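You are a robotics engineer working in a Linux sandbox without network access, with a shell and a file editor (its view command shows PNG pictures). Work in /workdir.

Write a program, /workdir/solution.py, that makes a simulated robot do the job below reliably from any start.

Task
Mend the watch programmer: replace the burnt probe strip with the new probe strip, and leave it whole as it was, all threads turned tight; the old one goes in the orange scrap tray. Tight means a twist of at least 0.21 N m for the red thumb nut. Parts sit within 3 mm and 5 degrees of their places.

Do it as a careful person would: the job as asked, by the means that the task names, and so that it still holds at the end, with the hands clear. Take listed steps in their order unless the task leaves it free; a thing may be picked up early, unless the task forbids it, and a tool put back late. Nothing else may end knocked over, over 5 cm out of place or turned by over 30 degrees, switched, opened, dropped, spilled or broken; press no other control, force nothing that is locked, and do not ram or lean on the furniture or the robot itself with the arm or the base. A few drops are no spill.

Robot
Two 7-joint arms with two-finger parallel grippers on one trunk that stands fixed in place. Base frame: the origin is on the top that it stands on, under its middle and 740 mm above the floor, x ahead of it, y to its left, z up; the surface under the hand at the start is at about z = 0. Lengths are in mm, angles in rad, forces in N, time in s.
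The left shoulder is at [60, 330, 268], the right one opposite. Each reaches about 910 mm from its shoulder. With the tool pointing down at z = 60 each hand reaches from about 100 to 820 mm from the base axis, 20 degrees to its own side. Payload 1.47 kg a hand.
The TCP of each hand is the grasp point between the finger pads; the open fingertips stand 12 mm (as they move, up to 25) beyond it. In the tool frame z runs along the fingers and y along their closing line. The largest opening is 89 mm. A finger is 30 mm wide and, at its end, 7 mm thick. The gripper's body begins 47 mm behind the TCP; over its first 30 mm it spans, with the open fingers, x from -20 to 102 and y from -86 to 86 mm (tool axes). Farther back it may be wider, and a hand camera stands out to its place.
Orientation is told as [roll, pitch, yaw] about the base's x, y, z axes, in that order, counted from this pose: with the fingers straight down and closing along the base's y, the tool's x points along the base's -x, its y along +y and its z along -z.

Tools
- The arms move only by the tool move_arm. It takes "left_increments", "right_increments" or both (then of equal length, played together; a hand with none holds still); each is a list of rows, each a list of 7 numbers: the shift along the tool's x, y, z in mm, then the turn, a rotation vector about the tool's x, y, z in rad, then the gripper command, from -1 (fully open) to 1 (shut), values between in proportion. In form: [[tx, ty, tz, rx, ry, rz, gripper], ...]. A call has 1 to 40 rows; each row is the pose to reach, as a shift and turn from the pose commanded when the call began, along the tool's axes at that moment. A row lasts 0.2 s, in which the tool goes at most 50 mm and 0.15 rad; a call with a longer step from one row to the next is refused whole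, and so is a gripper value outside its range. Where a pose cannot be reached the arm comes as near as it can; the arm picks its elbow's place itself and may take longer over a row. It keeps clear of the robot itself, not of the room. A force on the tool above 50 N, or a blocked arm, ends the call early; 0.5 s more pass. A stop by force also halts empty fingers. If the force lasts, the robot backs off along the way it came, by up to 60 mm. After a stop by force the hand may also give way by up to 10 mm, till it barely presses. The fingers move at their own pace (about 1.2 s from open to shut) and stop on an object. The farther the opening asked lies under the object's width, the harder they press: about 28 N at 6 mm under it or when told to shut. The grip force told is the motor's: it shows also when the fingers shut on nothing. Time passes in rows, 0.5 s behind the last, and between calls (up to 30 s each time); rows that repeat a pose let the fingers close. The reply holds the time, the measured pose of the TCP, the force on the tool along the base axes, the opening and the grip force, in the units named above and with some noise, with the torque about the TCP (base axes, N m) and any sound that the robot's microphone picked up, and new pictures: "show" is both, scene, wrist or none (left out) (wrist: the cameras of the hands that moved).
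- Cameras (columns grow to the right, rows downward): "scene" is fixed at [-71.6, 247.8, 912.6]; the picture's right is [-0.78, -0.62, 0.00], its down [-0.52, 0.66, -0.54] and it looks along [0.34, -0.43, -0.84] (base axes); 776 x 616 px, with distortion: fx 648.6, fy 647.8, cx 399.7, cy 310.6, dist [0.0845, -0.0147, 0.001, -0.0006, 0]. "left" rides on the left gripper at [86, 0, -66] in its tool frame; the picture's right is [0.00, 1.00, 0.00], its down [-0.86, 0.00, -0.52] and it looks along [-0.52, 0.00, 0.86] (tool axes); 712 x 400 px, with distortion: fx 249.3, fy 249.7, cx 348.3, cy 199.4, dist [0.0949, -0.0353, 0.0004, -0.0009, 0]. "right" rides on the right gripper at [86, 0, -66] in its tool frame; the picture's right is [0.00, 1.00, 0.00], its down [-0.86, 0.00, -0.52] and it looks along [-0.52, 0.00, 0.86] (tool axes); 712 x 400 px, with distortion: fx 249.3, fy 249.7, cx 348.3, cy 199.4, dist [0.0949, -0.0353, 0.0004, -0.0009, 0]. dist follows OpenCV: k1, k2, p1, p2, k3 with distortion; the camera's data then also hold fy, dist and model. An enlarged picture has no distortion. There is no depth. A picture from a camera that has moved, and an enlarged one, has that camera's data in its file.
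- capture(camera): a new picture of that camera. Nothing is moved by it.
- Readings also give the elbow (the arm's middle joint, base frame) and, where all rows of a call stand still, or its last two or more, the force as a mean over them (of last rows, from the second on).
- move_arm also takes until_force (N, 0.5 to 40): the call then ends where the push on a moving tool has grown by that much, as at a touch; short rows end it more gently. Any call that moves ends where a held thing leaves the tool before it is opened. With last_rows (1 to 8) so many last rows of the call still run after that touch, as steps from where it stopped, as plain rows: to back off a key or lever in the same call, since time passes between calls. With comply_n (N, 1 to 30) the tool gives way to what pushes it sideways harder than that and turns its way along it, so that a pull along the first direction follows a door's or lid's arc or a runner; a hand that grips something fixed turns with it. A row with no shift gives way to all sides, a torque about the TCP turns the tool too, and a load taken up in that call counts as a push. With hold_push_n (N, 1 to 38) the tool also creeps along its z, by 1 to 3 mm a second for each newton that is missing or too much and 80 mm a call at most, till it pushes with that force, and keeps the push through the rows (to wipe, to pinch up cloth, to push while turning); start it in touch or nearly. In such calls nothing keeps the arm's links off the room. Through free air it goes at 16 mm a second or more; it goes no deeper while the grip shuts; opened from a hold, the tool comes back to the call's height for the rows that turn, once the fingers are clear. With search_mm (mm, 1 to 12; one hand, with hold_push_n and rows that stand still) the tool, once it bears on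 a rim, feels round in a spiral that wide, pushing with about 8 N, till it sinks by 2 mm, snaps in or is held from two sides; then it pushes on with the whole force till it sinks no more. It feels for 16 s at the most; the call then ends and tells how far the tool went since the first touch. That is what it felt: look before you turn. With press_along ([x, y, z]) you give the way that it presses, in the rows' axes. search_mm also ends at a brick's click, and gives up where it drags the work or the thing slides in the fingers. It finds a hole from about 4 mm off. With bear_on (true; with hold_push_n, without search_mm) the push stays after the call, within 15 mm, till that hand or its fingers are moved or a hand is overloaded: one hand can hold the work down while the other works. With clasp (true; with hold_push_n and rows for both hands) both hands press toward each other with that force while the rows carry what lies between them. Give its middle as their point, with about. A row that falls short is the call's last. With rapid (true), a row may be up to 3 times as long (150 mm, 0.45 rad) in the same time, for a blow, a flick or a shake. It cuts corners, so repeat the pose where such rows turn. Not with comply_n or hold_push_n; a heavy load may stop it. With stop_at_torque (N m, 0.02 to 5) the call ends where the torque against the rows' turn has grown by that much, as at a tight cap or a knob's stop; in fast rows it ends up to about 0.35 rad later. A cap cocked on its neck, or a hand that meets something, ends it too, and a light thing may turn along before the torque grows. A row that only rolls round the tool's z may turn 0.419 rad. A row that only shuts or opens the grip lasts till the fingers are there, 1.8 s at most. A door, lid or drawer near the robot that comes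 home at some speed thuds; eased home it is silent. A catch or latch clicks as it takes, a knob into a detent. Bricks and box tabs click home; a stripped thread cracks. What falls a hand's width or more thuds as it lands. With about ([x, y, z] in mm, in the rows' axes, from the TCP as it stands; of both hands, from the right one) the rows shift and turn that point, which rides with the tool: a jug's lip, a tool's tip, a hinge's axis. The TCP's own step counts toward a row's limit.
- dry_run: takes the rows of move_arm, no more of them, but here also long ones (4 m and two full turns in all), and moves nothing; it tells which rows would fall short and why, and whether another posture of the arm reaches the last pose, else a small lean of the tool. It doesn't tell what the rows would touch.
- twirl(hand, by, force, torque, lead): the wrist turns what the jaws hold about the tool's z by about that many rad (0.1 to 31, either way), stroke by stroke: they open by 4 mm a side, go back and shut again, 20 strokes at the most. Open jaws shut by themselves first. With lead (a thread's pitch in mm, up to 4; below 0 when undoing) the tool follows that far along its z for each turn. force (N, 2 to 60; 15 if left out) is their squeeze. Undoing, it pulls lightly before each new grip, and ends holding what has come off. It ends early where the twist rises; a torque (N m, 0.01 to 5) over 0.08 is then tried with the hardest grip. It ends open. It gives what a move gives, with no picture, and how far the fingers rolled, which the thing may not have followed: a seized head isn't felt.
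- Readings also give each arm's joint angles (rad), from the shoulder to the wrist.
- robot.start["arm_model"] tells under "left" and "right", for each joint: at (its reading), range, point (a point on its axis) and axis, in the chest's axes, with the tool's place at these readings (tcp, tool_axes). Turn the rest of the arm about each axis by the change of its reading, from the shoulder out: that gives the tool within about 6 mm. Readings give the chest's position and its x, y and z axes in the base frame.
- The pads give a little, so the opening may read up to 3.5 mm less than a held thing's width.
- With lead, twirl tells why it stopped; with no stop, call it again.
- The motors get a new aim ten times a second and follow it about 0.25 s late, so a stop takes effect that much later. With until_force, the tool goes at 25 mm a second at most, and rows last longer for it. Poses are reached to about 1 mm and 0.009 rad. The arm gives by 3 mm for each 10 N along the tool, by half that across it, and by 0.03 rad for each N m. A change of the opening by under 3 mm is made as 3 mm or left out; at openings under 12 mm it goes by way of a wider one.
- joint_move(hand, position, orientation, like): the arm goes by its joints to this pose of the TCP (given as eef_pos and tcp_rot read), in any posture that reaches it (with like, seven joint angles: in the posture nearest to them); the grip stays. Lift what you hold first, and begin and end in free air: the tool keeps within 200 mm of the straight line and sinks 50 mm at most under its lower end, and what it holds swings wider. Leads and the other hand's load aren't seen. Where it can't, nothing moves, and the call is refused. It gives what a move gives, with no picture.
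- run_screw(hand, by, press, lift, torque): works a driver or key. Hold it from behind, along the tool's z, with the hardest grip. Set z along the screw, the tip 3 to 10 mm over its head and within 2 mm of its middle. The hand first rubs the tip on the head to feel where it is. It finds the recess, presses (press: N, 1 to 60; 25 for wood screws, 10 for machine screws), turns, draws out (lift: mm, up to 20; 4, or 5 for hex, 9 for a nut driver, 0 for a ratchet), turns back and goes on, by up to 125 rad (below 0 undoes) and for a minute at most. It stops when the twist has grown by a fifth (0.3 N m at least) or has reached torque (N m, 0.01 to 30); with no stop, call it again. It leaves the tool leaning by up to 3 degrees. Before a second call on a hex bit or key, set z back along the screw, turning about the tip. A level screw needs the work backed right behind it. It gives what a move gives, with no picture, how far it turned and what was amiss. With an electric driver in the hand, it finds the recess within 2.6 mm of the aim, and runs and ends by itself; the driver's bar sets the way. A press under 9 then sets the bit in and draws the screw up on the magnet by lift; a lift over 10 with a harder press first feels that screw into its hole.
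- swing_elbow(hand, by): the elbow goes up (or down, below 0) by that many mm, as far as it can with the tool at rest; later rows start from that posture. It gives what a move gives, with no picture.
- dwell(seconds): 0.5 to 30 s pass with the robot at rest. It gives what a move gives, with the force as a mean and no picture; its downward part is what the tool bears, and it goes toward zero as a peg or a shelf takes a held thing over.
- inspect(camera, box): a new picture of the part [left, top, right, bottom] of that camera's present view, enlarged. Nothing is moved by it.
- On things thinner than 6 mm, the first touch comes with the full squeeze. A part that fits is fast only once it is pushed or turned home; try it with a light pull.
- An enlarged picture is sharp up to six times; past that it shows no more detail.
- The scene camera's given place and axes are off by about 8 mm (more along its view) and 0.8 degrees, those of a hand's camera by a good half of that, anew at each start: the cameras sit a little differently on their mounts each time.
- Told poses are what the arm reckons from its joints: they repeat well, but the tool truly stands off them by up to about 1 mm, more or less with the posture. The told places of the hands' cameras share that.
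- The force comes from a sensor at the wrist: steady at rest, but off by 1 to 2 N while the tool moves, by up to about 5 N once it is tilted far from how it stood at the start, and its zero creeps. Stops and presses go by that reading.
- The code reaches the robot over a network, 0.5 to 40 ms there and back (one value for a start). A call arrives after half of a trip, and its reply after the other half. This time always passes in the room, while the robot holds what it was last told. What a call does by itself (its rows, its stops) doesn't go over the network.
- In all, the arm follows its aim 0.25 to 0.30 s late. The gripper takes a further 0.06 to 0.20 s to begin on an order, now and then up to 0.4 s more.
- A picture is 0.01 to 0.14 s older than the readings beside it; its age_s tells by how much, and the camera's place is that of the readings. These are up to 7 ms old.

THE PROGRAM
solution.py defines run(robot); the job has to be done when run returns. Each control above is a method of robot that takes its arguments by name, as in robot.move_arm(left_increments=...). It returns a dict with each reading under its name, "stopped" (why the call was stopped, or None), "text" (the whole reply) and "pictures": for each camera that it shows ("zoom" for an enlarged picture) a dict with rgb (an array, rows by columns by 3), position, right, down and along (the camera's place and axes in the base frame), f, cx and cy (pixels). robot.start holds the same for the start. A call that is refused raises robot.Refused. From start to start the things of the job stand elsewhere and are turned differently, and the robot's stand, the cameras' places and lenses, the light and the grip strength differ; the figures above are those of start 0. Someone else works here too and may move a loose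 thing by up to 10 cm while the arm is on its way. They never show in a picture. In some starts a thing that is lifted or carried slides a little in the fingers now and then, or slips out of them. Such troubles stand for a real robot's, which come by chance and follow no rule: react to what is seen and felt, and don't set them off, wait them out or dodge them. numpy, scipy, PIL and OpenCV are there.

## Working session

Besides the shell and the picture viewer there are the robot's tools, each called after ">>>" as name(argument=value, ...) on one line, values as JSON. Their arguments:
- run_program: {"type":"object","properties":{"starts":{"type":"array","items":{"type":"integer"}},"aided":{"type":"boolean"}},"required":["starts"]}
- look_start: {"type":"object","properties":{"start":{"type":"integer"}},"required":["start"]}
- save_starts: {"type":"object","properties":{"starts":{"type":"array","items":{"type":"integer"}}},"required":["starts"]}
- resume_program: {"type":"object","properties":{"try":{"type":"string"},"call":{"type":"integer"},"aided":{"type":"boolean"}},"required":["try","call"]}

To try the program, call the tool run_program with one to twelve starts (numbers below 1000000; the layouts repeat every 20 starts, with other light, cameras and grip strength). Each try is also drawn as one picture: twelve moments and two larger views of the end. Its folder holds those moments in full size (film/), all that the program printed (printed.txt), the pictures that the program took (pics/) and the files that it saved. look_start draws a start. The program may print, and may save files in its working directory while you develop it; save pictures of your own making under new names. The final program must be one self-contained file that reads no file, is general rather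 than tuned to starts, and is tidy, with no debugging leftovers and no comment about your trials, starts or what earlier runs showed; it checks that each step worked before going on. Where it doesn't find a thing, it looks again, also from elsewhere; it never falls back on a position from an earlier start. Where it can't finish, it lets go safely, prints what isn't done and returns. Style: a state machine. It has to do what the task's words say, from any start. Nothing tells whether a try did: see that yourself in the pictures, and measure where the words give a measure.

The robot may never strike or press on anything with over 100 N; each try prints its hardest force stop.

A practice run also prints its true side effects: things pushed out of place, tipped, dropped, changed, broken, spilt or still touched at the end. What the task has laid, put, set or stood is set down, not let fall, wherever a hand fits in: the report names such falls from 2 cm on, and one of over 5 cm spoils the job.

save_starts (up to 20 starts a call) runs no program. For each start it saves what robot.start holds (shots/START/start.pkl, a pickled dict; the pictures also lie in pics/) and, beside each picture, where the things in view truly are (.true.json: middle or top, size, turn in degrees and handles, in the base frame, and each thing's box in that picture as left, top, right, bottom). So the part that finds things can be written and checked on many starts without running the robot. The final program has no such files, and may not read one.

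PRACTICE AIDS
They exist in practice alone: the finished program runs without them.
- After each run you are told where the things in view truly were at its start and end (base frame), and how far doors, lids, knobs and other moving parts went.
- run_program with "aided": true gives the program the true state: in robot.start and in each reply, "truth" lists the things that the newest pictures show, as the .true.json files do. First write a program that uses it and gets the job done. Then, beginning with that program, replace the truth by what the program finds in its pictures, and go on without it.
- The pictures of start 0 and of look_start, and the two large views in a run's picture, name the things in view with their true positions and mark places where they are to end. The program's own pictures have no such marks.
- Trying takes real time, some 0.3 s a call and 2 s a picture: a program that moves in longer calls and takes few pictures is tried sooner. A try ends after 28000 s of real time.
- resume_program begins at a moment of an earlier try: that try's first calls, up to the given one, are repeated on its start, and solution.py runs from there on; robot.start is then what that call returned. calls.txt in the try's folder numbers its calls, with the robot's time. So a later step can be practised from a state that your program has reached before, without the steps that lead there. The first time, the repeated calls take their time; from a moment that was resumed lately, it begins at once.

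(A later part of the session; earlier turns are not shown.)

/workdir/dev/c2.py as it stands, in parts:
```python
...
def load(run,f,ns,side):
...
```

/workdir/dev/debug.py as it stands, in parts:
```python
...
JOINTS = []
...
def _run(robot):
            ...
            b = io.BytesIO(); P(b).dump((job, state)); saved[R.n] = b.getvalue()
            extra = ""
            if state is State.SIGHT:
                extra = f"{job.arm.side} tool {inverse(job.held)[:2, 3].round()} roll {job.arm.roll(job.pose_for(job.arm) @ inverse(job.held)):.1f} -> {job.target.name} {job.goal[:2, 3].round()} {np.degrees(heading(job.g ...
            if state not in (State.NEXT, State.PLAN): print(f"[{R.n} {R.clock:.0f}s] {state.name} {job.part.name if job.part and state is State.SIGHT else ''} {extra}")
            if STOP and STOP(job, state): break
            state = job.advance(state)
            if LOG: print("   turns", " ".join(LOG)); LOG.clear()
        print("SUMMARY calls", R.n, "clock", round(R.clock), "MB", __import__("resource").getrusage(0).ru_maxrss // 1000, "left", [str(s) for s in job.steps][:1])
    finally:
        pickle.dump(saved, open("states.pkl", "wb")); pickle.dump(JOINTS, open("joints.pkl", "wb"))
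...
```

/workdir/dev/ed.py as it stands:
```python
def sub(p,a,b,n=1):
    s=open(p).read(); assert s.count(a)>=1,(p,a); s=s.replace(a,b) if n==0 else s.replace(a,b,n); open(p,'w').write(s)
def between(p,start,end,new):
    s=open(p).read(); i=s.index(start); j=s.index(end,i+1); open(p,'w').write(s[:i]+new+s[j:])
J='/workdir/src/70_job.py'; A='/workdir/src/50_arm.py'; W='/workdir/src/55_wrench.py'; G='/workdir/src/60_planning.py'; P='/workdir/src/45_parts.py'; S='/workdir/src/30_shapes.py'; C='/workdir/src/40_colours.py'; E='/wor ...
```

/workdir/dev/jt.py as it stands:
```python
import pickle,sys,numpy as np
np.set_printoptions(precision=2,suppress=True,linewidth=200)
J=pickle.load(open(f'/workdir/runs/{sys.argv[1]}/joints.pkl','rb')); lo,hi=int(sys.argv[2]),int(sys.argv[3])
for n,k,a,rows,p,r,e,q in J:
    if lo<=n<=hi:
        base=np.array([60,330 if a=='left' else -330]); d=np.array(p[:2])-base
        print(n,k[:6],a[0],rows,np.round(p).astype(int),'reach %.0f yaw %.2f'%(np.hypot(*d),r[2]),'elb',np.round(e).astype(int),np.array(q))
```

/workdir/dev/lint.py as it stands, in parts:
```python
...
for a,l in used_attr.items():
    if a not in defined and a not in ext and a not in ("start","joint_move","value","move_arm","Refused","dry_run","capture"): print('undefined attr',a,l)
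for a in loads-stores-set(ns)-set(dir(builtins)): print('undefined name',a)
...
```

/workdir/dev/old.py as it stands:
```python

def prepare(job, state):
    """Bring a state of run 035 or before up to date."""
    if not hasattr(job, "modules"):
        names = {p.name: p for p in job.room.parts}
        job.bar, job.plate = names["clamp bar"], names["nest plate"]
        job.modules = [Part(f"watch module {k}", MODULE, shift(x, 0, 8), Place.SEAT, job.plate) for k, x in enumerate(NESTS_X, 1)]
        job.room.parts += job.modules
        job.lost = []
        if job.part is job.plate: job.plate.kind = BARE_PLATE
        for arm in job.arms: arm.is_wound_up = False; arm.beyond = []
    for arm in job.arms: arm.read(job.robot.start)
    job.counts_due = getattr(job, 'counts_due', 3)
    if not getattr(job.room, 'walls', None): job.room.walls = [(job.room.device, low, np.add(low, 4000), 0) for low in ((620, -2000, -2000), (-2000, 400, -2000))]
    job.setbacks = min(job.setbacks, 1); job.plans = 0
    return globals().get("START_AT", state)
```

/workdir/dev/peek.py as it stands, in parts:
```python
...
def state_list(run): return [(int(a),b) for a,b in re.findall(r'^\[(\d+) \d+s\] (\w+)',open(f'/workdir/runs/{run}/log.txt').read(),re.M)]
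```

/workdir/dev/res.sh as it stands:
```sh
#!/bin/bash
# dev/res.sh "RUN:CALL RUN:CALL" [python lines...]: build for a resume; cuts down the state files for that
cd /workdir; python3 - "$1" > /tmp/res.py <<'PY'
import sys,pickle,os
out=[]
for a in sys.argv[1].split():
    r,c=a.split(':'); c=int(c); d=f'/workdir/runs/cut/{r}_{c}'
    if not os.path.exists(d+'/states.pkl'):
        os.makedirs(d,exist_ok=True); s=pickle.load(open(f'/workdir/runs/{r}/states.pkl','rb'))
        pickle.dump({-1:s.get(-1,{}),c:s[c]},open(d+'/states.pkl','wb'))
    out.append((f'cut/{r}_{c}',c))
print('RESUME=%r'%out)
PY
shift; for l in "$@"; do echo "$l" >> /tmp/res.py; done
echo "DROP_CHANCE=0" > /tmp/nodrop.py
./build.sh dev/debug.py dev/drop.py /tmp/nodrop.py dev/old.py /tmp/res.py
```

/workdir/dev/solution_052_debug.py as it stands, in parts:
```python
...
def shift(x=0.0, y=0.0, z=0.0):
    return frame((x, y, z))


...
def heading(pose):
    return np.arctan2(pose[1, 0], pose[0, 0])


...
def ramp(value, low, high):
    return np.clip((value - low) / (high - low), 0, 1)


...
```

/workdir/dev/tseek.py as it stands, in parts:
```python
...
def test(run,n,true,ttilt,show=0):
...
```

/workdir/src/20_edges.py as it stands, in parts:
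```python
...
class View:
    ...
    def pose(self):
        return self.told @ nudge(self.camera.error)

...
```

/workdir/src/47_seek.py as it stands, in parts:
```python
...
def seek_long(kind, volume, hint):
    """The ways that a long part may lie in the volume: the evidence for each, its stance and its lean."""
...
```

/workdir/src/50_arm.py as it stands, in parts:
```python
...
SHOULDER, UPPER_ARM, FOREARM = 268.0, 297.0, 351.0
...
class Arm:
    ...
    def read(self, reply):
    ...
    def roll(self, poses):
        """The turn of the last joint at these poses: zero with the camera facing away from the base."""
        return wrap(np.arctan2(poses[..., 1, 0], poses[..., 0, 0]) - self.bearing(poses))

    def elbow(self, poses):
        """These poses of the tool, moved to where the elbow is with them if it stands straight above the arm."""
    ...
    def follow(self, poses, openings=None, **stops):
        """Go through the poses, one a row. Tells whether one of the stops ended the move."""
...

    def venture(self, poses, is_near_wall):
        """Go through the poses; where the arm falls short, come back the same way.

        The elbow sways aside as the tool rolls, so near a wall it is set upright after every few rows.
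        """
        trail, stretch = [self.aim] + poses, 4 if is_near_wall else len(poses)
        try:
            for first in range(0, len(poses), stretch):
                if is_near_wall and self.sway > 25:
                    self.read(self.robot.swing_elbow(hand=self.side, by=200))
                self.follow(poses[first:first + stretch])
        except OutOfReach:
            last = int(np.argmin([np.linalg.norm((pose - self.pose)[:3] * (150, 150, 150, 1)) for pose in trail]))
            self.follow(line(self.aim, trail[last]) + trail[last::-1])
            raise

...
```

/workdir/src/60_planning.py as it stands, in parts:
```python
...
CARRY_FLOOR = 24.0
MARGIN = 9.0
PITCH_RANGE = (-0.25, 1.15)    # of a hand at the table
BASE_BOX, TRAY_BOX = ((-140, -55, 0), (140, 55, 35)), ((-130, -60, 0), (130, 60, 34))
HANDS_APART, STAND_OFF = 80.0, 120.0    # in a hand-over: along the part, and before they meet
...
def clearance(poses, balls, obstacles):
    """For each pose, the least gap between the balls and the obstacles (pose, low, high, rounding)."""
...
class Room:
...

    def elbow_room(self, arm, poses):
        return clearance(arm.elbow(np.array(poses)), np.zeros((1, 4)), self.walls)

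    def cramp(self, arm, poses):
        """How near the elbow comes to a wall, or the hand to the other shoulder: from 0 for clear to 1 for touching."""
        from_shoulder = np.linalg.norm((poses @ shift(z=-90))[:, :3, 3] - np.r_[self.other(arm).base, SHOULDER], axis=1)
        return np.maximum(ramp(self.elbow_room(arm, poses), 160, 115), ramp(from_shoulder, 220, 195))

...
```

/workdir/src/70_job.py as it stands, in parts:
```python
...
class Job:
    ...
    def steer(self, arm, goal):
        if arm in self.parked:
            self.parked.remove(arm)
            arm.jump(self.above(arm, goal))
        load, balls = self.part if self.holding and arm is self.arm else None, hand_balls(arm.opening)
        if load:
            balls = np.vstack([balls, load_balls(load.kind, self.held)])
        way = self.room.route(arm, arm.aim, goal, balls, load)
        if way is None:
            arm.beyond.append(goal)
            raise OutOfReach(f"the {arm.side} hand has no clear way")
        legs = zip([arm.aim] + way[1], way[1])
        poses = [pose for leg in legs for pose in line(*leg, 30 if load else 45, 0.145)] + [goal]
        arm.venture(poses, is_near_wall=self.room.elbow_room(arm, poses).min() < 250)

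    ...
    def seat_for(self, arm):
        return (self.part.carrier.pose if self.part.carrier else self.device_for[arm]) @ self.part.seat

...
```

```bash
cd /workdir && grep -n "joint_move" dev/lint.py | cut -c1-200; sed -i 's/joint_move/joint_move swing_elbow/' dev/lint.py; python3 dev/jt.py 055_start128 354 380; grep -E "^\[|!!|way|Setback" runs/056_start125/log.txt | cut -c1-120; python3 dev/jt.py 056_start125 403 600 | awk '{print}' | sort -t'[' -k3.6,3.10 -n | head -0; python3 - <<'E'
import pickle,numpy as np
J=pickle.load(open('/workdir/runs/056_start125/joints.pkl','rb'))
print(min(j[6][1] for j in J), sum(j[1]=='swing_elbow' for j in J), max(abs(j[7][2]) for j in J))
E
```

```text
23:    if a not in defined and a not in ext and a not in ("start","joint_move","value","move_arm","Refused","dry_run","capture"): print('undefined attr',a,l)
355 move_a r 4 [232  20 156] reach 389 yaw 2.46 elb [  79 -336  565] [ 1.51 -0.18 -0.39  2.44 -0.1   0.87  1.88]
356 move_a r 4 [220 -39 133] reach 332 yaw 2.63 elb [  74 -388  560] [ 1.46 -0.35 -0.39  2.67 -0.19  0.81  1.72]
357 swing_ r 0 [220 -39 133] reach 332 yaw 2.63 elb [  74 -388  560] [ 1.46 -0.35 -0.39  2.66 -0.19  0.81  1.72]
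358 move_a r 4 [210 -90 113] reach 282 yaw 3.04 elb [  72 -439  545] [ 1.46 -0.53 -0.48  2.84 -0.34  0.81  1.38]
359 swing_ r 0 [210 -90 114] reach 283 yaw 3.04 elb [  44 -423  551] [ 1.25 -0.49 -0.26  2.85 -0.18  0.78  1.26]
360 move_a r 4 [ 204 -119  103] reach 255 yaw -2.90 elb [  37 -455  537] [ 1.26 -0.6  -0.33  2.95 -0.27  0.79  0.93]
361 swing_ r 0 [ 204 -119  103] reach 255 yaw -2.90 elb [  38 -454  538] [ 1.26 -0.6  -0.33  2.94 -0.27  0.79  0.93]
362 move_a r 4 [ 198 -149   92] reach 228 yaw -2.46 elb [  35 -490  517] [ 1.27 -0.73 -0.45  3.04 -0.42  0.82  0.53]
363 swing_ r 0 [ 198 -149   92] reach 228 yaw -2.46 elb [  12 -474  524] [ 1.15 -0.7  -0.29  3.04 -0.27  0.79  0.43]
364 move_a r 4 [ 193 -176   82] reach 203 yaw -1.97 elb [   1 -508  500] [ 1.14 -0.84 -0.41  3.12 -0.41  0.85 -0.04]
365 swing_ r 0 [ 192 -176   82] reach 203 yaw -1.97 elb [ -18 -491  506] [ 1.04 -0.82 -0.27  3.13 -0.27  0.83 -0.13]
366 move_a r 4 [ 190 -185   78] reach 195 yaw -1.77 elb [ -21 -506  494] [ 1.05 -0.87 -0.34  3.16 -0.35  0.85 -0.3 ]
369 move_a r 1 [ 190 -185   73] reach 194 yaw -1.74 elb [  -3 -515  492] [ 1.13 -0.87 -0.46  3.16 -0.47  0.85 -0.26]
370 move_a r 3 [ 191 -186   50] reach 195 yaw -1.74 elb [  45 -518  498] [ 1.29 -0.81 -0.77  3.16 -0.79  0.79 -0.09]
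371 move_a r 2 [ 191 -186   50] reach 195 yaw -1.74 elb [  44 -518  498] [ 1.29 -0.81 -0.77  3.16 -0.79  0.79 -0.09]
372 move_a r 2 [ 192 -185   50] reach 196 yaw -1.74 elb [  47 -515  501] [ 1.3  -0.79 -0.78  3.15 -0.78  0.79 -0.1 ]
374 move_a r 7 [ 192 -184   28] reach 197 yaw -1.74 elb [  63 -473  529] [ 1.32 -0.61 -0.84  3.15 -0.85  0.6  -0.07]
375 move_a r 1 [ 192 -184   28] reach 197 yaw -1.74 elb [  63 -473  529] [ 1.32 -0.61 -0.84  3.15 -0.85  0.6  -0.07]
377 move_a r 3 [ 192 -185   40] reach 196 yaw -1.74 elb [  52 -499  513] [ 1.3  -0.71 -0.8   3.16 -0.81  0.7  -0.09]
379 swing_ r 0 [ 192 -185   40] reach 196 yaw -1.74 elb [  47 -491  518] [ 1.27 -0.69 -0.75  3.16 -0.76  0.68 -0.12]
380 move_a r 4 [ 196 -175   60] reach 206 yaw -1.34 elb [  59 -515  501] [ 1.36 -0.79 -0.78  3.1  -0.74  0.82 -0.48]
[403 0s] FIND  
   !! 410 stopped in row 16 (right hand): the arm was blocked; the commanded pose is now the measured one ([-146.9, -521
   way 1348 0.8 [ 246.82 -499.74    0.56] -29 0.0 0.7
[411 786s] SIGHT right thumb nut right tool [-0.  0.] roll -1.3 -> TABLE [ 208. -488.] -22 roll -1.1
[412 798s] PICK_UP  
[419 805s] LIFT  
[420 806s] CARRY  
[421 808s] LOWER  
[425 814s] RELEASE  
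[427 816s] FIND  
   way 1323 0.8 [ 207.29 -488.37    0.58] -24 0.0 0.7
[435 832s] SIGHT right thumb nut right tool [4. 0.] roll 0.4 -> TABLE [ 192. -456.] -45 roll -0.0
[436 845s] PICK_UP  
[443 853s] LIFT  
[444 854s] CARRY  
[445 857s] LOWER  
[449 864s] RELEASE  
[451 867s] FIND  
   !! 454 stopped in row 11 (right hand): the arm was blocked (forearm on something outside); the commanded pose is now 
   !! 456 stopped in row 16 (right hand): the arm was blocked (forearm on something outside); the commanded pose is now 
[457 885s] SEARCH  
   way 1516 1.0 [ 239.32 -520.71    2.24] -3 0.08 0.0
[480 918s] SIGHT right thumb nut right tool [-0.  0.] roll 1.4 -> SEAT [ 281. -120.] 108 roll 1.8
[482 929s] GRASP  
[491 937s] LIFT  
[493 939s] CARRY  
   !! 494 right hand out of reach, approached as far as the arm can: row 1
   !! 501 right hand out of reach, approached as far as the arm can: row 1
[503 951s] ENTER  
   !! 508 stopped in row 3 (right hand): it sank and bears again, or is held from two sides; the commanded pose is now t
[508 961s] SCREW  
-521.0 2 1.911
```

```bash
cd /workdir && sed -i 's/"joint_move swing_elbow"/"joint_move","swing_elbow"/' dev/lint.py; python3 dev/jt.py 056_start125 403 458 | cut -c1-130
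```

```text
404 move_a r 40 [ 192 -520  233] reach 231 yaw 0.31 elb [-151 -266  468] [-0.39 -0.99 -0.42  2.71 -0.37  1.4   2.27]
406 move_a r 17 [ 250 -502  192] reach 256 yaw 1.71 elb [-157 -377  466] [ 0.06 -0.98 -0.68  2.74 -0.58  1.31  1.24]
408 move_a r 17 [ 310 -504  232] reach 304 yaw 3.11 elb [-115 -484  453] [ 0.55 -1.01 -0.86  2.5  -0.7   1.47  0.11]
410 move_a r 18 [ 264 -448  195] reach 235 yaw -1.97 elb [-147 -521  365] [ 0.61 -1.36 -0.81  2.74 -0.82  1.65 -0.85]
411 move_a r 16 [ 307 -503  230] reach 301 yaw 3.11 elb [-118 -466  464] [ 0.48 -0.96 -0.84  2.52 -0.66  1.43  0.06]
412 move_a r 25 [ 246 -500   77] reach 252 yaw 1.07 elb [ -89 -360  524] [-0.06 -0.64 -0.83  2.95 -0.68  0.79  1.81]
414 move_a r 1 [ 246 -500   73] reach 252 yaw 1.07 elb [ -84 -361  527] [-0.05 -0.62 -0.84  2.95 -0.68  0.76  1.81]
415 move_a r 3 [ 247 -500   49] reach 253 yaw 1.07 elb [ -50 -369  542] [-0.02 -0.49 -0.9   2.97 -0.7   0.61  1.8 ]
416 move_a r 2 [ 247 -500   50] reach 253 yaw 1.07 elb [ -52 -368  541] [-0.03 -0.5  -0.9   2.97 -0.7   0.62  1.81]
417 move_a r 2 [ 246 -500   49] reach 252 yaw 1.07 elb [ -52 -368  541] [-0.03 -0.5  -0.9   2.97 -0.7   0.61  1.8 ]
418 move_a r 7 [ 246 -500   27] reach 252 yaw 1.07 elb [ -16 -377  552] [ 0.04 -0.36 -0.99  2.98 -0.71  0.46  1.8 ]
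419 move_a r 1 [ 246 -500   27] reach 252 yaw 1.07 elb [ -16 -377  552] [ 0.04 -0.36 -0.99  2.98 -0.71  0.46  1.8 ]
420 move_a r 3 [ 247 -500   39] reach 252 yaw 1.07 elb [ -38 -372  546] [-0.   -0.44 -0.94  2.98 -0.72  0.55  1.81]
421 move_a r 5 [ 207 -488   51] reach 216 yaw 1.19 elb [-115 -334  509] [-0.22 -0.73 -0.9   3.08 -0.85  0.76  1.67]
422 move_a r 1 [ 207 -488   51] reach 216 yaw 1.19 elb [-115 -334  509] [-0.22 -0.73 -0.9   3.08 -0.84  0.76  1.67]
423 move_a r 4 [ 207 -488   35] reach 216 yaw 1.19 elb [ -89 -344  526] [-0.19 -0.61 -0.95  3.09 -0.89  0.64  1.68]
424 move_a r 15 [ 207 -488   27] reach 216 yaw 1.19 elb [ -72 -351  534] [-0.17 -0.54 -0.98  3.08 -0.9   0.57  1.69]
425 move_a r 7 [ 208 -488   27] reach 216 yaw 1.19 elb [ -71 -351  534] [-0.17 -0.54 -0.98  3.08 -0.9   0.57  1.69]
426 move_a r 1 [ 208 -488   27] reach 216 yaw 1.19 elb [ -71 -351  534] [-0.17 -0.54 -0.98  3.08 -0.9   0.56  1.69]
427 move_a r 5 [ 207 -488   78] reach 216 yaw 1.19 elb [-141 -319  487] [-0.24 -0.86 -0.8   3.06 -0.75  0.92  1.64]
428 move_a r 11 [ 148 -501  230] reach 193 yaw 0.22 elb [-171 -225  423] [-0.51 -1.19 -0.4   2.78 -0.37  1.52  2.27]
430 move_a r 17 [ 207 -488  190] reach 216 yaw 1.62 elb [-196 -349  419] [-0.04 -1.18 -0.64  2.83 -0.59  1.44  1.28]
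432 move_a r 16 [ 267 -495  230] reach 265 yaw 3.03 elb [-153 -484  408] [ 0.48 -1.2  -0.8   2.59 -0.73  1.6   0.21]
434 move_a r 20 [ 207 -488  190] reach 216 yaw -1.86 elb [-172 -516  261] [ 0.55 -1.72 -0.83  2.75 -0.92  1.96 -1.05]
436 move_a r 22 [ 210 -490   80] reach 219 yaw 2.72 elb [-213 -437  320] [ 0.2  -1.45 -1.23  2.97 -1.21  1.51  0.47]
438 move_a r 2 [ 219 -494   73] reach 229 yaw 2.72 elb [-146 -517  375] [ 0.55 -1.24 -1.32  2.75 -1.08  1.57  0.58]
439 move_a r 3 [ 216 -492   52] reach 225 yaw 2.72 elb [-147 -516  374] [ 0.55 -1.23 -1.4   2.78 -1.16  1.52  0.58]
440 move_a r 2 [ 216 -492   52] reach 225 yaw 2.72 elb [-147 -516  373] [ 0.55 -1.23 -1.41  2.78 -1.15  1.52  0.57]
441 move_a r 2 [ 216 -492   50] reach 225 yaw 2.71 elb [-145 -518  375] [ 0.56 -1.23 -1.41  2.78 -1.16  1.52  0.59]
442 move_a r 7 [ 210 -490   30] reach 220 yaw 2.71 elb [-146 -519  370] [ 0.56 -1.23 -1.49  2.8  -1.23  1.49  0.6 ]
443 move_a r 1 [ 210 -490   30] reach 220 yaw 2.71 elb [-146 -519  370] [ 0.56 -1.23 -1.49  2.8  -1.23  1.49  0.6 ]
444 move_a r 3 [ 211 -490   40] reach 220 yaw 2.71 elb [-148 -516  372] [ 0.54 -1.23 -1.45  2.8  -1.2   1.5   0.59]
445 move_a r 12 [ 232 -520   54] reach 256 yaw -3.14 elb [-234 -288  243] [-0.32 -1.62 -1.77  3.07 -1.58  1.15 -0.43]
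446 move_a r 1 [ 232 -520   54] reach 256 yaw -3.14 elb [-234 -288  244] [-0.32 -1.62 -1.77  3.07 -1.58  1.15 -0.43]
447 move_a r 5 [ 232 -521   38] reach 257 yaw -3.14 elb [-234 -291  247] [-0.3  -1.59 -1.86  3.06 -1.67  1.11 -0.43]
448 move_a r 15 [ 232 -520   29] reach 257 yaw -3.14 elb [-235 -293  249] [-0.29 -1.57 -1.91  3.05 -1.72  1.09 -0.43]
449 move_a r 5 [ 232 -520   29] reach 257 yaw -3.14 elb [-235 -294  250] [-0.29 -1.57 -1.91  3.05 -1.72  1.09 -0.43]
450 move_a r 1 [ 232 -520   29] reach 257 yaw -3.14 elb [-235 -294  250] [-0.29 -1.57 -1.91  3.05 -1.72  1.09 -0.43]
451 move_a r 8 [ 232 -520   79] reach 257 yaw -3.13 elb [-191 -476  333] [ 0.35 -1.4  -1.3   2.85 -1.26  1.48  0.06]
452 move_a r 20 [ 238 -490  190] reach 240 yaw 1.63 elb [-184 -439  400] [ 0.28 -1.23 -0.8   2.75 -0.74  1.51  1.51]
454 move_a r 17 [ 263 -505  206] reach 268 yaw 2.62 elb [-153 -511  370] [ 0.56 -1.33 -0.9   2.62 -0.86  1.67  0.68]
455 move_a r 11 [ 238 -490  190] reach 240 yaw 1.63 elb [-183 -436  403] [ 0.27 -1.22 -0.79  2.75 -0.74  1.5   1.51]
456 move_a r 32 [ 236 -500  192] reach 245 yaw -3.12 elb [-173 -505  329] [ 0.51 -1.48 -0.88  2.71 -0.91  1.75  0.14]
457 move_a r 16 [ 238 -490  190] reach 239 yaw 1.63 elb [-182 -420  415] [ 0.21 -1.18 -0.77  2.76 -0.7   1.46  1.47]
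458 move_a r 5 [ 238 -489  350] reach 239 yaw 1.63 elb [-153 -429  451] [ 0.32 -1.06 -0.52  2.31 -0.46  1.8   1.45]
```

```bash
cd /workdir && python3 - <<'E'
exec(open('/workdir/dev/ed.py').read())
between(A,'    def venture(','        except OutOfReach:','''    def venture(self, poses, is_by_wall):
        """Go through the poses; where the arm falls short, come back the same way.

        The elbow sways aside as the tool rolls, so by a wall it is raised again after each bit of roll.
        """
        trail = [self.aim] + poses
        bits = np.abs(np.diff(self.roll(np.array(trail)))).cumsum() // 0.6 * is_by_wall
        try:
            for bit in np.unique(bits):
                if is_by_wall and self.sway > 40:
                    self.read(self.robot.swing_elbow(hand=self.side, by=200))
                self.follow([pose for pose, own in zip(poses, bits) if own == bit])
''')
sub(G,'''    def elbow_room(self, arm, poses):
        return clearance(arm.elbow(np.array(poses)), np.zeros((1, 4)), self.walls)
''','''    def is_by_wall(self, arm):
        return clearance(shift(*arm.base)[None], POINT, self.walls).item() < UPPER_ARM + 110
''')
sub(G,'''from 0 for clear to 1 for touching."""
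''','''from 0 for clear to 1 for touching."""
        from_wall = clearance(arm.elbow(poses), POINT, self.walls)
''')
sub(G,"ramp(self.elbow_room(arm, poses), 160, 115)","ramp(from_wall, 160, 115)")
sub(G,"np.zeros((1, 4))","POINT",0)
sub(G,"MARGIN = 9.0\n","MARGIN = 9.0\nPOINT = np.zeros((1, 4))       # a ball of no size\n")
sub(J,"arm.venture(poses, is_near_wall=self.room.elbow_room(arm, poses).min() < 250)","arm.venture(poses, self.room.is_by_wall(arm))")
sub(D,'''        print("SUMMARY calls", R.n,''','''        if job.room.walls: print("ELBOW", [(a.side, round(clearance(shift(*a.base)[None], POINT, job.room.walls).item()), *min([(round(clearance(shift(*j[6])[None], POINT, job.room.walls).item()), j[0]) for j in JOINTS if j[2] == a.side] or [()])) for a in job.arms], sum(j[1] == "swing_elbow" for j in JOINTS))
        print("SUMMARY calls", R.n,''')
E
dev/res.sh "053_start128:354 053_start125:403" 'STOP = lambda job, state: state in (State.RECOVER, State.SCREW)'; python3 dev/lint.py
```

```text
(no output)
```

>>> resume_program(try="053_start125", call=403)

```text
start 125: the program ran to its end; ended at 951 s after 121 calls; force stops 0; side effects: pg nut is still touched; picture: runs/057_start125/film.png
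truly, at the start (base frame, mm): new probe strip middle [269.0, 280.0, 10.0], turned 133.0 degrees; nest plate middle [280.0, -5.0, 53.0], turned -90.0 degrees; clamp bar middle [280.0, -5.0, 75.0], turned -90.0 degrees; blue watch module middle [280.0, 70.0, 60.0], turned -90.0 degrees; blue watch module middle [280.0, 20.0, 60.0], turned -90.0 degrees; blue watch module middle [280.0, -30.0, 60.0], turned -90.0 degrees; blue watch module middle [280.0, -80.0, 60.0], turned -90.0 degrees; red thumb nut middle [280.0, 110.0, 93.0], turned -90.0 degrees; red thumb nut middle [280.0, -120.0, 93.0], turned -90.0 degrees; orange scrap tray top [330.0, -325.0, 4.0], turned -90.0 degrees; leaflet middle [528.0, -48.0, 133.0], turned -92.0 degrees; orange scrap tray middle [330.0, -325.0, 17.0], turned -90.0 degrees
truly, at the end (base frame, mm): nest plate middle [280.0, -5.0, 53.0], turned -90.0 degrees; clamp bar middle [280.0, -5.0, 75.0], turned -90.0 degrees; blue watch module middle [280.0, 70.0, 61.0], turned -90.0 degrees; blue watch module middle [280.0, 20.0, 61.0], turned -90.0 degrees; blue watch module middle [280.0, -30.0, 61.0], turned -90.0 degrees; blue watch module middle [280.0, -81.0, 61.0], turned -90.0 degrees; red thumb nut middle [280.0, 110.0, 94.0], turned -69.0 degrees; red thumb nut middle [280.0, -120.0, 101.0], turned -47.0 degrees; burnt probe strip middle [329.0, -325.0, 14.0], turned -90.0 degrees; orange scrap tray top [330.0, -325.0, 4.0], turned -90.0 degrees; orange scrap tray middle [330.0, -325.0, 17.0], turned -90.0 degrees; leaflet middle [528.0, -48.0, 133.0], turned -92.0 degrees
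SUMMARY exam True TABLE lean 0.0 tilt 0.00 [ 241. -519.   10.] None
SUMMARY calls 524 clock 951 MB 160 left ['right thumb nut in its seat']
```

```bash
cd /workdir && grep -E "^\[|!!|way|Setback|ELBOW" runs/057_start125/log.txt | cut -c1-120; python3 dev/jt.py 057_start125 403 440 | cut -c1-130
```

```text
[403 0s] FIND  
   !! 404 right hand out of reach, approached as far as the arm can: row 1
   !! 406 right hand out of reach, approached as far as the arm can: row 1
   !! 410 right hand out of reach, approached as far as the arm can: row 1
   !! 412 right hand out of reach, approached as far as the arm can: row 1
   !! 415 right hand out of reach, approached as far as the arm can: row 1
   !! 417 right hand out of reach, approached as far as the arm can: row 1
   !! 425 right hand out of reach, approached as far as the arm can: row 1
   way 1318 0.8 [ 246.81 -499.54    0.71] -33 0.0 0.7
[428 795s] SIGHT right thumb nut right tool [-0.  0.] roll -1.4 -> TABLE [ 208. -488.] -22 roll -1.1
   !! 429 right hand out of reach, approached as far as the arm can: row 1
   !! 435 right hand out of reach, approached as far as the arm can: row 1
[436 817s] PICK_UP  
[443 824s] LIFT  
[444 825s] CARRY  
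[445 827s] LOWER  
[449 833s] RELEASE  
[451 836s] FIND  
   !! 455 right hand out of reach, approached as far as the arm can: row 1
   !! 460 right hand out of reach, approached as far as the arm can: row 1
   !! 462 right hand out of reach, approached as far as the arm can: row 1
   !! 466 right hand out of reach, approached as far as the arm can: row 1
   !! 468 right hand out of reach, approached as far as the arm can: row 1
   way 1311 0.8 [ 208.32 -487.74    0.41] -17 0.0 0.7
[470 859s] SIGHT right thumb nut right tool [4. 0.] roll 0.5 -> TABLE [ 192. -456.] -45 roll -0.0
   !! 471 right hand out of reach, approached as far as the arm can: row 1
[474 874s] PICK_UP  
[481 882s] LIFT  
[482 883s] CARRY  
[483 887s] LOWER  
[487 894s] RELEASE  
[489 897s] FIND  
   !! 490 right hand out of reach, approached as far as the arm can: row 1
   !! 500 right hand out of reach, approached as far as the arm can: row 1
   !! 502 right hand out of reach, approached as far as the arm can: row 1
   way 1415 1.0 [ 241.48 -518.64    1.61] -3 0.01 0.0
[504 917s] SIGHT right thumb nut right tool [-0.  0.] roll 1.4 -> SEAT [ 281. -120.] 108 roll 1.8
   !! 505 right hand out of reach, approached as far as the arm can: row 1
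[507 927s] GRASP  
[515 935s] LIFT  
[517 936s] CARRY  
[519 942s] ENTER  
   !! 524 stopped in row 3 (right hand): it sank and bears again, or is held from two sides; the commanded pose is now t
[524 951s] SCREW  
ELBOW [('left', 617), ('right', 300, 241, 489)] 19
404 swing_ r 0 [ 250 -502  152] reach 256 yaw -2.29 elb [ -90 -280  520] [-0.43 -0.73 -0.32  2.85 -0.26  1.   -1.38]
405 move_a r 5 [ 249 -502  154] reach 255 yaw -2.85 elb [ -77 -261  523] [-0.54 -0.71 -0.2   2.85 -0.17  1.   -0.9 ]
406 swing_ r 0 [ 249 -502  154] reach 255 yaw -2.84 elb [ -77 -261  523] [-0.53 -0.71 -0.2   2.85 -0.17  1.   -0.9 ]
407 move_a r 5 [ 246 -503  157] reach 254 yaw 2.82 elb [ -61 -236  523] [-0.68 -0.72 -0.07  2.85 -0.06  1.   -0.38]
408 move_a r 6 [ 239 -505  167] reach 250 yaw 2.21 elb [ -48 -211  518] [-0.82 -0.75  0.05  2.85  0.03  1.04  0.13]
409 move_a r 7 [ 227 -509  184] reach 245 yaw 1.51 elb [ -27 -176  507] [-1.   -0.81  0.18  2.82  0.13  1.13  0.69]
410 swing_ r 0 [ 227 -509  184] reach 245 yaw 1.51 elb [ -28 -176  507] [-1.   -0.81  0.18  2.82  0.13  1.13  0.69]
411 move_a r 7 [ 211 -514  207] reach 238 yaw 0.88 elb [   1 -144  493] [-1.19 -0.89  0.27  2.77  0.21  1.24  1.17]
412 swing_ r 0 [ 211 -514  206] reach 238 yaw 0.88 elb [ -30 -164  498] [-1.04 -0.86  0.14  2.78  0.1   1.22  1.28]
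413 move_a r 10 [ 192 -520  232] reach 231 yaw 0.31 elb [  -1 -138  487] [-1.21 -0.92  0.2   2.72  0.16  1.32  1.71]
415 swing_ r 0 [ 192 -520  232] reach 231 yaw 0.31 elb [  -1 -138  487] [-1.21 -0.92  0.2   2.72  0.16  1.32  1.71]
416 move_a r 9 [ 233 -506  203] reach 247 yaw 1.00 elb [ -34 -178  506] [-0.97 -0.82  0.16  2.77  0.12  1.18  1.23]
417 swing_ r 0 [ 234 -507  203] reach 248 yaw 1.00 elb [ -34 -178  506] [-0.97 -0.82  0.16  2.77  0.12  1.18  1.23]
418 move_a r 8 [ 249 -502  192] reach 255 yaw 1.71 elb [ -56 -213  516] [-0.78 -0.76  0.04  2.78  0.03  1.12  0.68]
420 move_a r 6 [ 259 -502  198] reach 263 yaw 2.32 elb [ -70 -242  521] [-0.62 -0.73 -0.08  2.74 -0.07  1.13  0.17]
421 move_a r 7 [ 298 -503  224] reach 294 yaw 2.98 elb [ -63 -285  535] [-0.42 -0.63 -0.17  2.6  -0.12  1.16 -0.35]
422 move_a r 4 [ 310 -503  232] reach 304 yaw 3.11 elb [ -57 -293  539] [-0.38 -0.6  -0.19  2.56 -0.12  1.17 -0.46]
424 move_a r 9 [ 276 -461  203] reach 252 yaw -2.58 elb [-116 -300  506] [-0.24 -0.81 -0.26  2.75 -0.21  1.19 -0.91]
425 swing_ r 0 [ 276 -461  204] reach 253 yaw -2.58 elb [ -86 -243  512] [-0.54 -0.79  0.    2.76 -0.01  1.17 -1.09]
426 move_a r 5 [ 265 -447  194] reach 236 yaw -1.98 elb [-117 -269  499] [-0.37 -0.86 -0.13  2.81 -0.11  1.19 -1.57]
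427 move_a r 4 [ 262 -443  192] reach 231 yaw -1.77 elb [-127 -274  493] [-0.33 -0.89 -0.16  2.83 -0.14  1.19 -1.75]
429 swing_ r 0 [ 262 -443  192] reach 231 yaw -1.77 elb [-126 -274  493] [-0.33 -0.89 -0.16  2.83 -0.14  1.19 -1.75]
430 move_a r 13 [ 255 -472  136] reach 241 yaw -2.48 elb [ -79 -254  520] [-0.53 -0.74 -0.1   2.93 -0.09  0.95 -1.22]
431 move_a r 7 [ 253 -482  116] reach 246 yaw -3.12 elb [ -47 -241  531] [-0.69 -0.66  0.03  2.96  0.02  0.85 -0.7 ]
432 move_a r 5 [ 252 -488  104] reach 248 yaw 2.61 elb [ -24 -235  537] [-0.8  -0.61  0.13  2.96  0.1   0.79 -0.23]
433 move_a r 5 [ 250 -494   93] reach 252 yaw 1.95 elb [   1 -230  542] [-0.92 -0.57  0.26  2.97  0.2   0.73  0.34]
434 move_a r 6 [ 249 -499   83] reach 254 yaw 1.33 elb [  25 -225  544] [-1.06 -0.54  0.41  2.97  0.31  0.7   0.87]
435 swing_ r 0 [ 249 -499   83] reach 253 yaw 1.33 elb [   0 -252  549] [-0.84 -0.51  0.14  2.98  0.1   0.68  1.01]
436 move_a r 5 [ 249 -501   80] reach 255 yaw 0.99 elb [  11 -250  551] [-0.9  -0.49  0.21  2.97  0.15  0.66  1.31]
438 move_a r 1 [ 248 -502   74] reach 255 yaw 0.99 elb [  15 -255  553] [-0.91 -0.47  0.21  2.98  0.15  0.63  1.3 ]
439 move_a r 3 [ 248 -501   51] reach 254 yaw 1.00 elb [  35 -279  560] [-0.91 -0.36  0.22  3.    0.15  0.51  1.31]
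440 move_a r 2 [ 247 -500   49] reach 253 yaw 0.99 elb [  33 -278  560] [-0.9  -0.37  0.21  3.01  0.16  0.49  1.31]
```

```bash
cd /workdir && grep -E "^\[|way|Setback" runs/053_start129/log.txt | sed -n '/^\[2[5-9][0-9] /,$p' | cut -c1-120 | head -50; cat > /tmp/p2.py <<'E'
exec(open('/workdir/dev/tseek.py').read().split("def test(")[0])
DEBUG=True
run='053_start129'
n=[c for c,s in state_list(run) if s=='FIND'][0]
job,views=load(run,n); part=job.part; room=job.room
print(n,part.pose[:3,3],room.device[:3,3],heading(room.device))
volume=room.volume(part.pose,views,part)
ways=list(seek_long(part.kind,volume,job.seat_for(job.arm)))
print([(round(w[0]),w[1][:3,3],w[2]) for w in ways])
E
python3 /tmp/p2.py
```

```text
[251 461s] ENTER  
[255 468s] CENTRE  
[263 478s] LOWER  
[267 484s] RELEASE  
[269 488s] VERIFY  
[272 489s] SIGHT clamp bar right tool [0. 0.] roll 1.0 -> SEAT [ 280. -105.] -90 roll 0.8
[277 496s] GRASP  
[284 502s] LIFT  
[286 504s] CARRY  
Setback in CARRY: it slipped out of the right hand
[287 506s] RECOVER  
[289 508s] FIND  
[297 527s] SEARCH  
Setback in SEARCH: the clamp bar is nowhere to be seen
[329 637s] RECOVER  
[331 667s] FIND  
   way 135 0.8 [ 345.87 -115.74    0.69] 90 0.04 -1.6
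   way 36 0.24 [ 336.45 -122.23    2.12] 90 0.16 1.6
[339 688s] DRAG  
Setback in DRAG: no hand gets at the clamp bar
[339 688s] RECOVER  
[339 688s] FIND  
   way 64 0.8 [ 343.48 -117.28    0.94] 90 0.14 -1.6
   way 32 0.24 [ 333.79 -120.21    4.22] 90 0.28 1.6
[348 737s] DRAG  
Setback in DRAG: no hand gets at the clamp bar
[348 737s] RECOVER  
[348 737s] FIND  
   way 39 0.24 [ 341.05 -120.08    1.66] 90 0.26 -1.6
   way 37 0.24 [ 341.61 -113.3   -16.55] 90 0.02 1.6
   way 24 0.24 [ 333.95 -132.36    3.81] 90 0.28 1.6
[357 789s] DRAG  
[364 836s] FIND  
   way 144 0.8 [ 346.1  -115.87    0.73] 90 0.02 -1.6
   way 19 0.24 [ 332.46 -127.92    4.9 ] 90 0.34 1.6
[372 852s] DRAG  
[382 904s] FIND  
[393 924s] SEARCH  
   way 45 0.24 [ 337.36 -123.02  -14.23] 89 0.2 1.6
[416 983s] DRAG  
Setback in DRAG: no hand gets at the clamp bar
[416 983s] RECOVER  
[416 983s] FIND  
   way 20 0.8 [350.67 -98.85  -0.83] 90 0.3 -1.6
[425 1035s] DRAG  
[433 1090s] FIND  
   way 45 0.24 [335.99 -72.54 -13.5 ] 90 0.24 1.6
[441 1105s] DRAG  
Setback in DRAG: no hand gets at the clamp bar
[441 1105s] RECOVER  
289 [ 334.64 -111.85   86.56] [ 280.34 -105.1     0.  ] -1.569143973544826
      0.4 486 True 0 [ 279. -105.   77.] 0.03
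      0.37 478 True 0 [ 351. -124.    8.] 0.53
      0.23 861 True 3.141592653589793 [ 359. -118.   15.] 2.62
      0.27 551 True 0 [ 351. -142.   35.] 0.25
      0.21 896 True 3.141592653589793 [ 360. -147.   45.] 2.83
      0.36 483 True 0 [ 351. -110.   23.] 0.58
      0.25 876 True 3.141592653589793 [ 359. -101.   27.] 2.55
      0.31 486 True 0 [ 326. -124.   33.] 0.01
      0.26 692 False 3.141592653589793 [ 321. -121.   37.] 2.59
      0.29 534 True 0 [ 327. -121.   49.] 0.16
      0.23 771 True 3.141592653589793 [ 322. -125.   53.] 2.86
      0.29 549 True 0 [ 328. -127.   46.] 0.18
      0.25 727 False 3.141592653589793 [ 321. -123.   43.] 2.61
      0.26 766 True -1.5707963267948966 [ 351. -134.   -0.] 2.05
      0.38 639 True 1.5707963267948966 [ 346. -134.    2.] 1.9
      0.28 761 True -1.5707963267948966 [ 350. -101.    1.] 1.99
      0.34 465 True 1.5707963267948966 [ 345. -111.    1.] 1.12
      0.2 809 True -1.5707963267948966 [ 361. -122.   -2.] 1.97
      0.38 679 True 1.5707963267948966 [ 343. -128.    7.] 1.86
      0.47 443 True -1.5707963267948966 [ 345. -120.   31.] 1.47
      0.43 390 True 1.5707963267948966 [ 338. -120.   32.] 1.67
      0.4 430 True -1.5707963267948966 [ 344. -112.   24.] 1.44
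      0.42 364 True 1.5707963267948966 [ 338. -114.   25.] 1.69
      0.39 497 True -1.5707963267948966 [ 343. -115.   31.] 1.32
      0.31 526 True 1.5707963267948966 [ 335. -101.   21.] 1.91
[]
```

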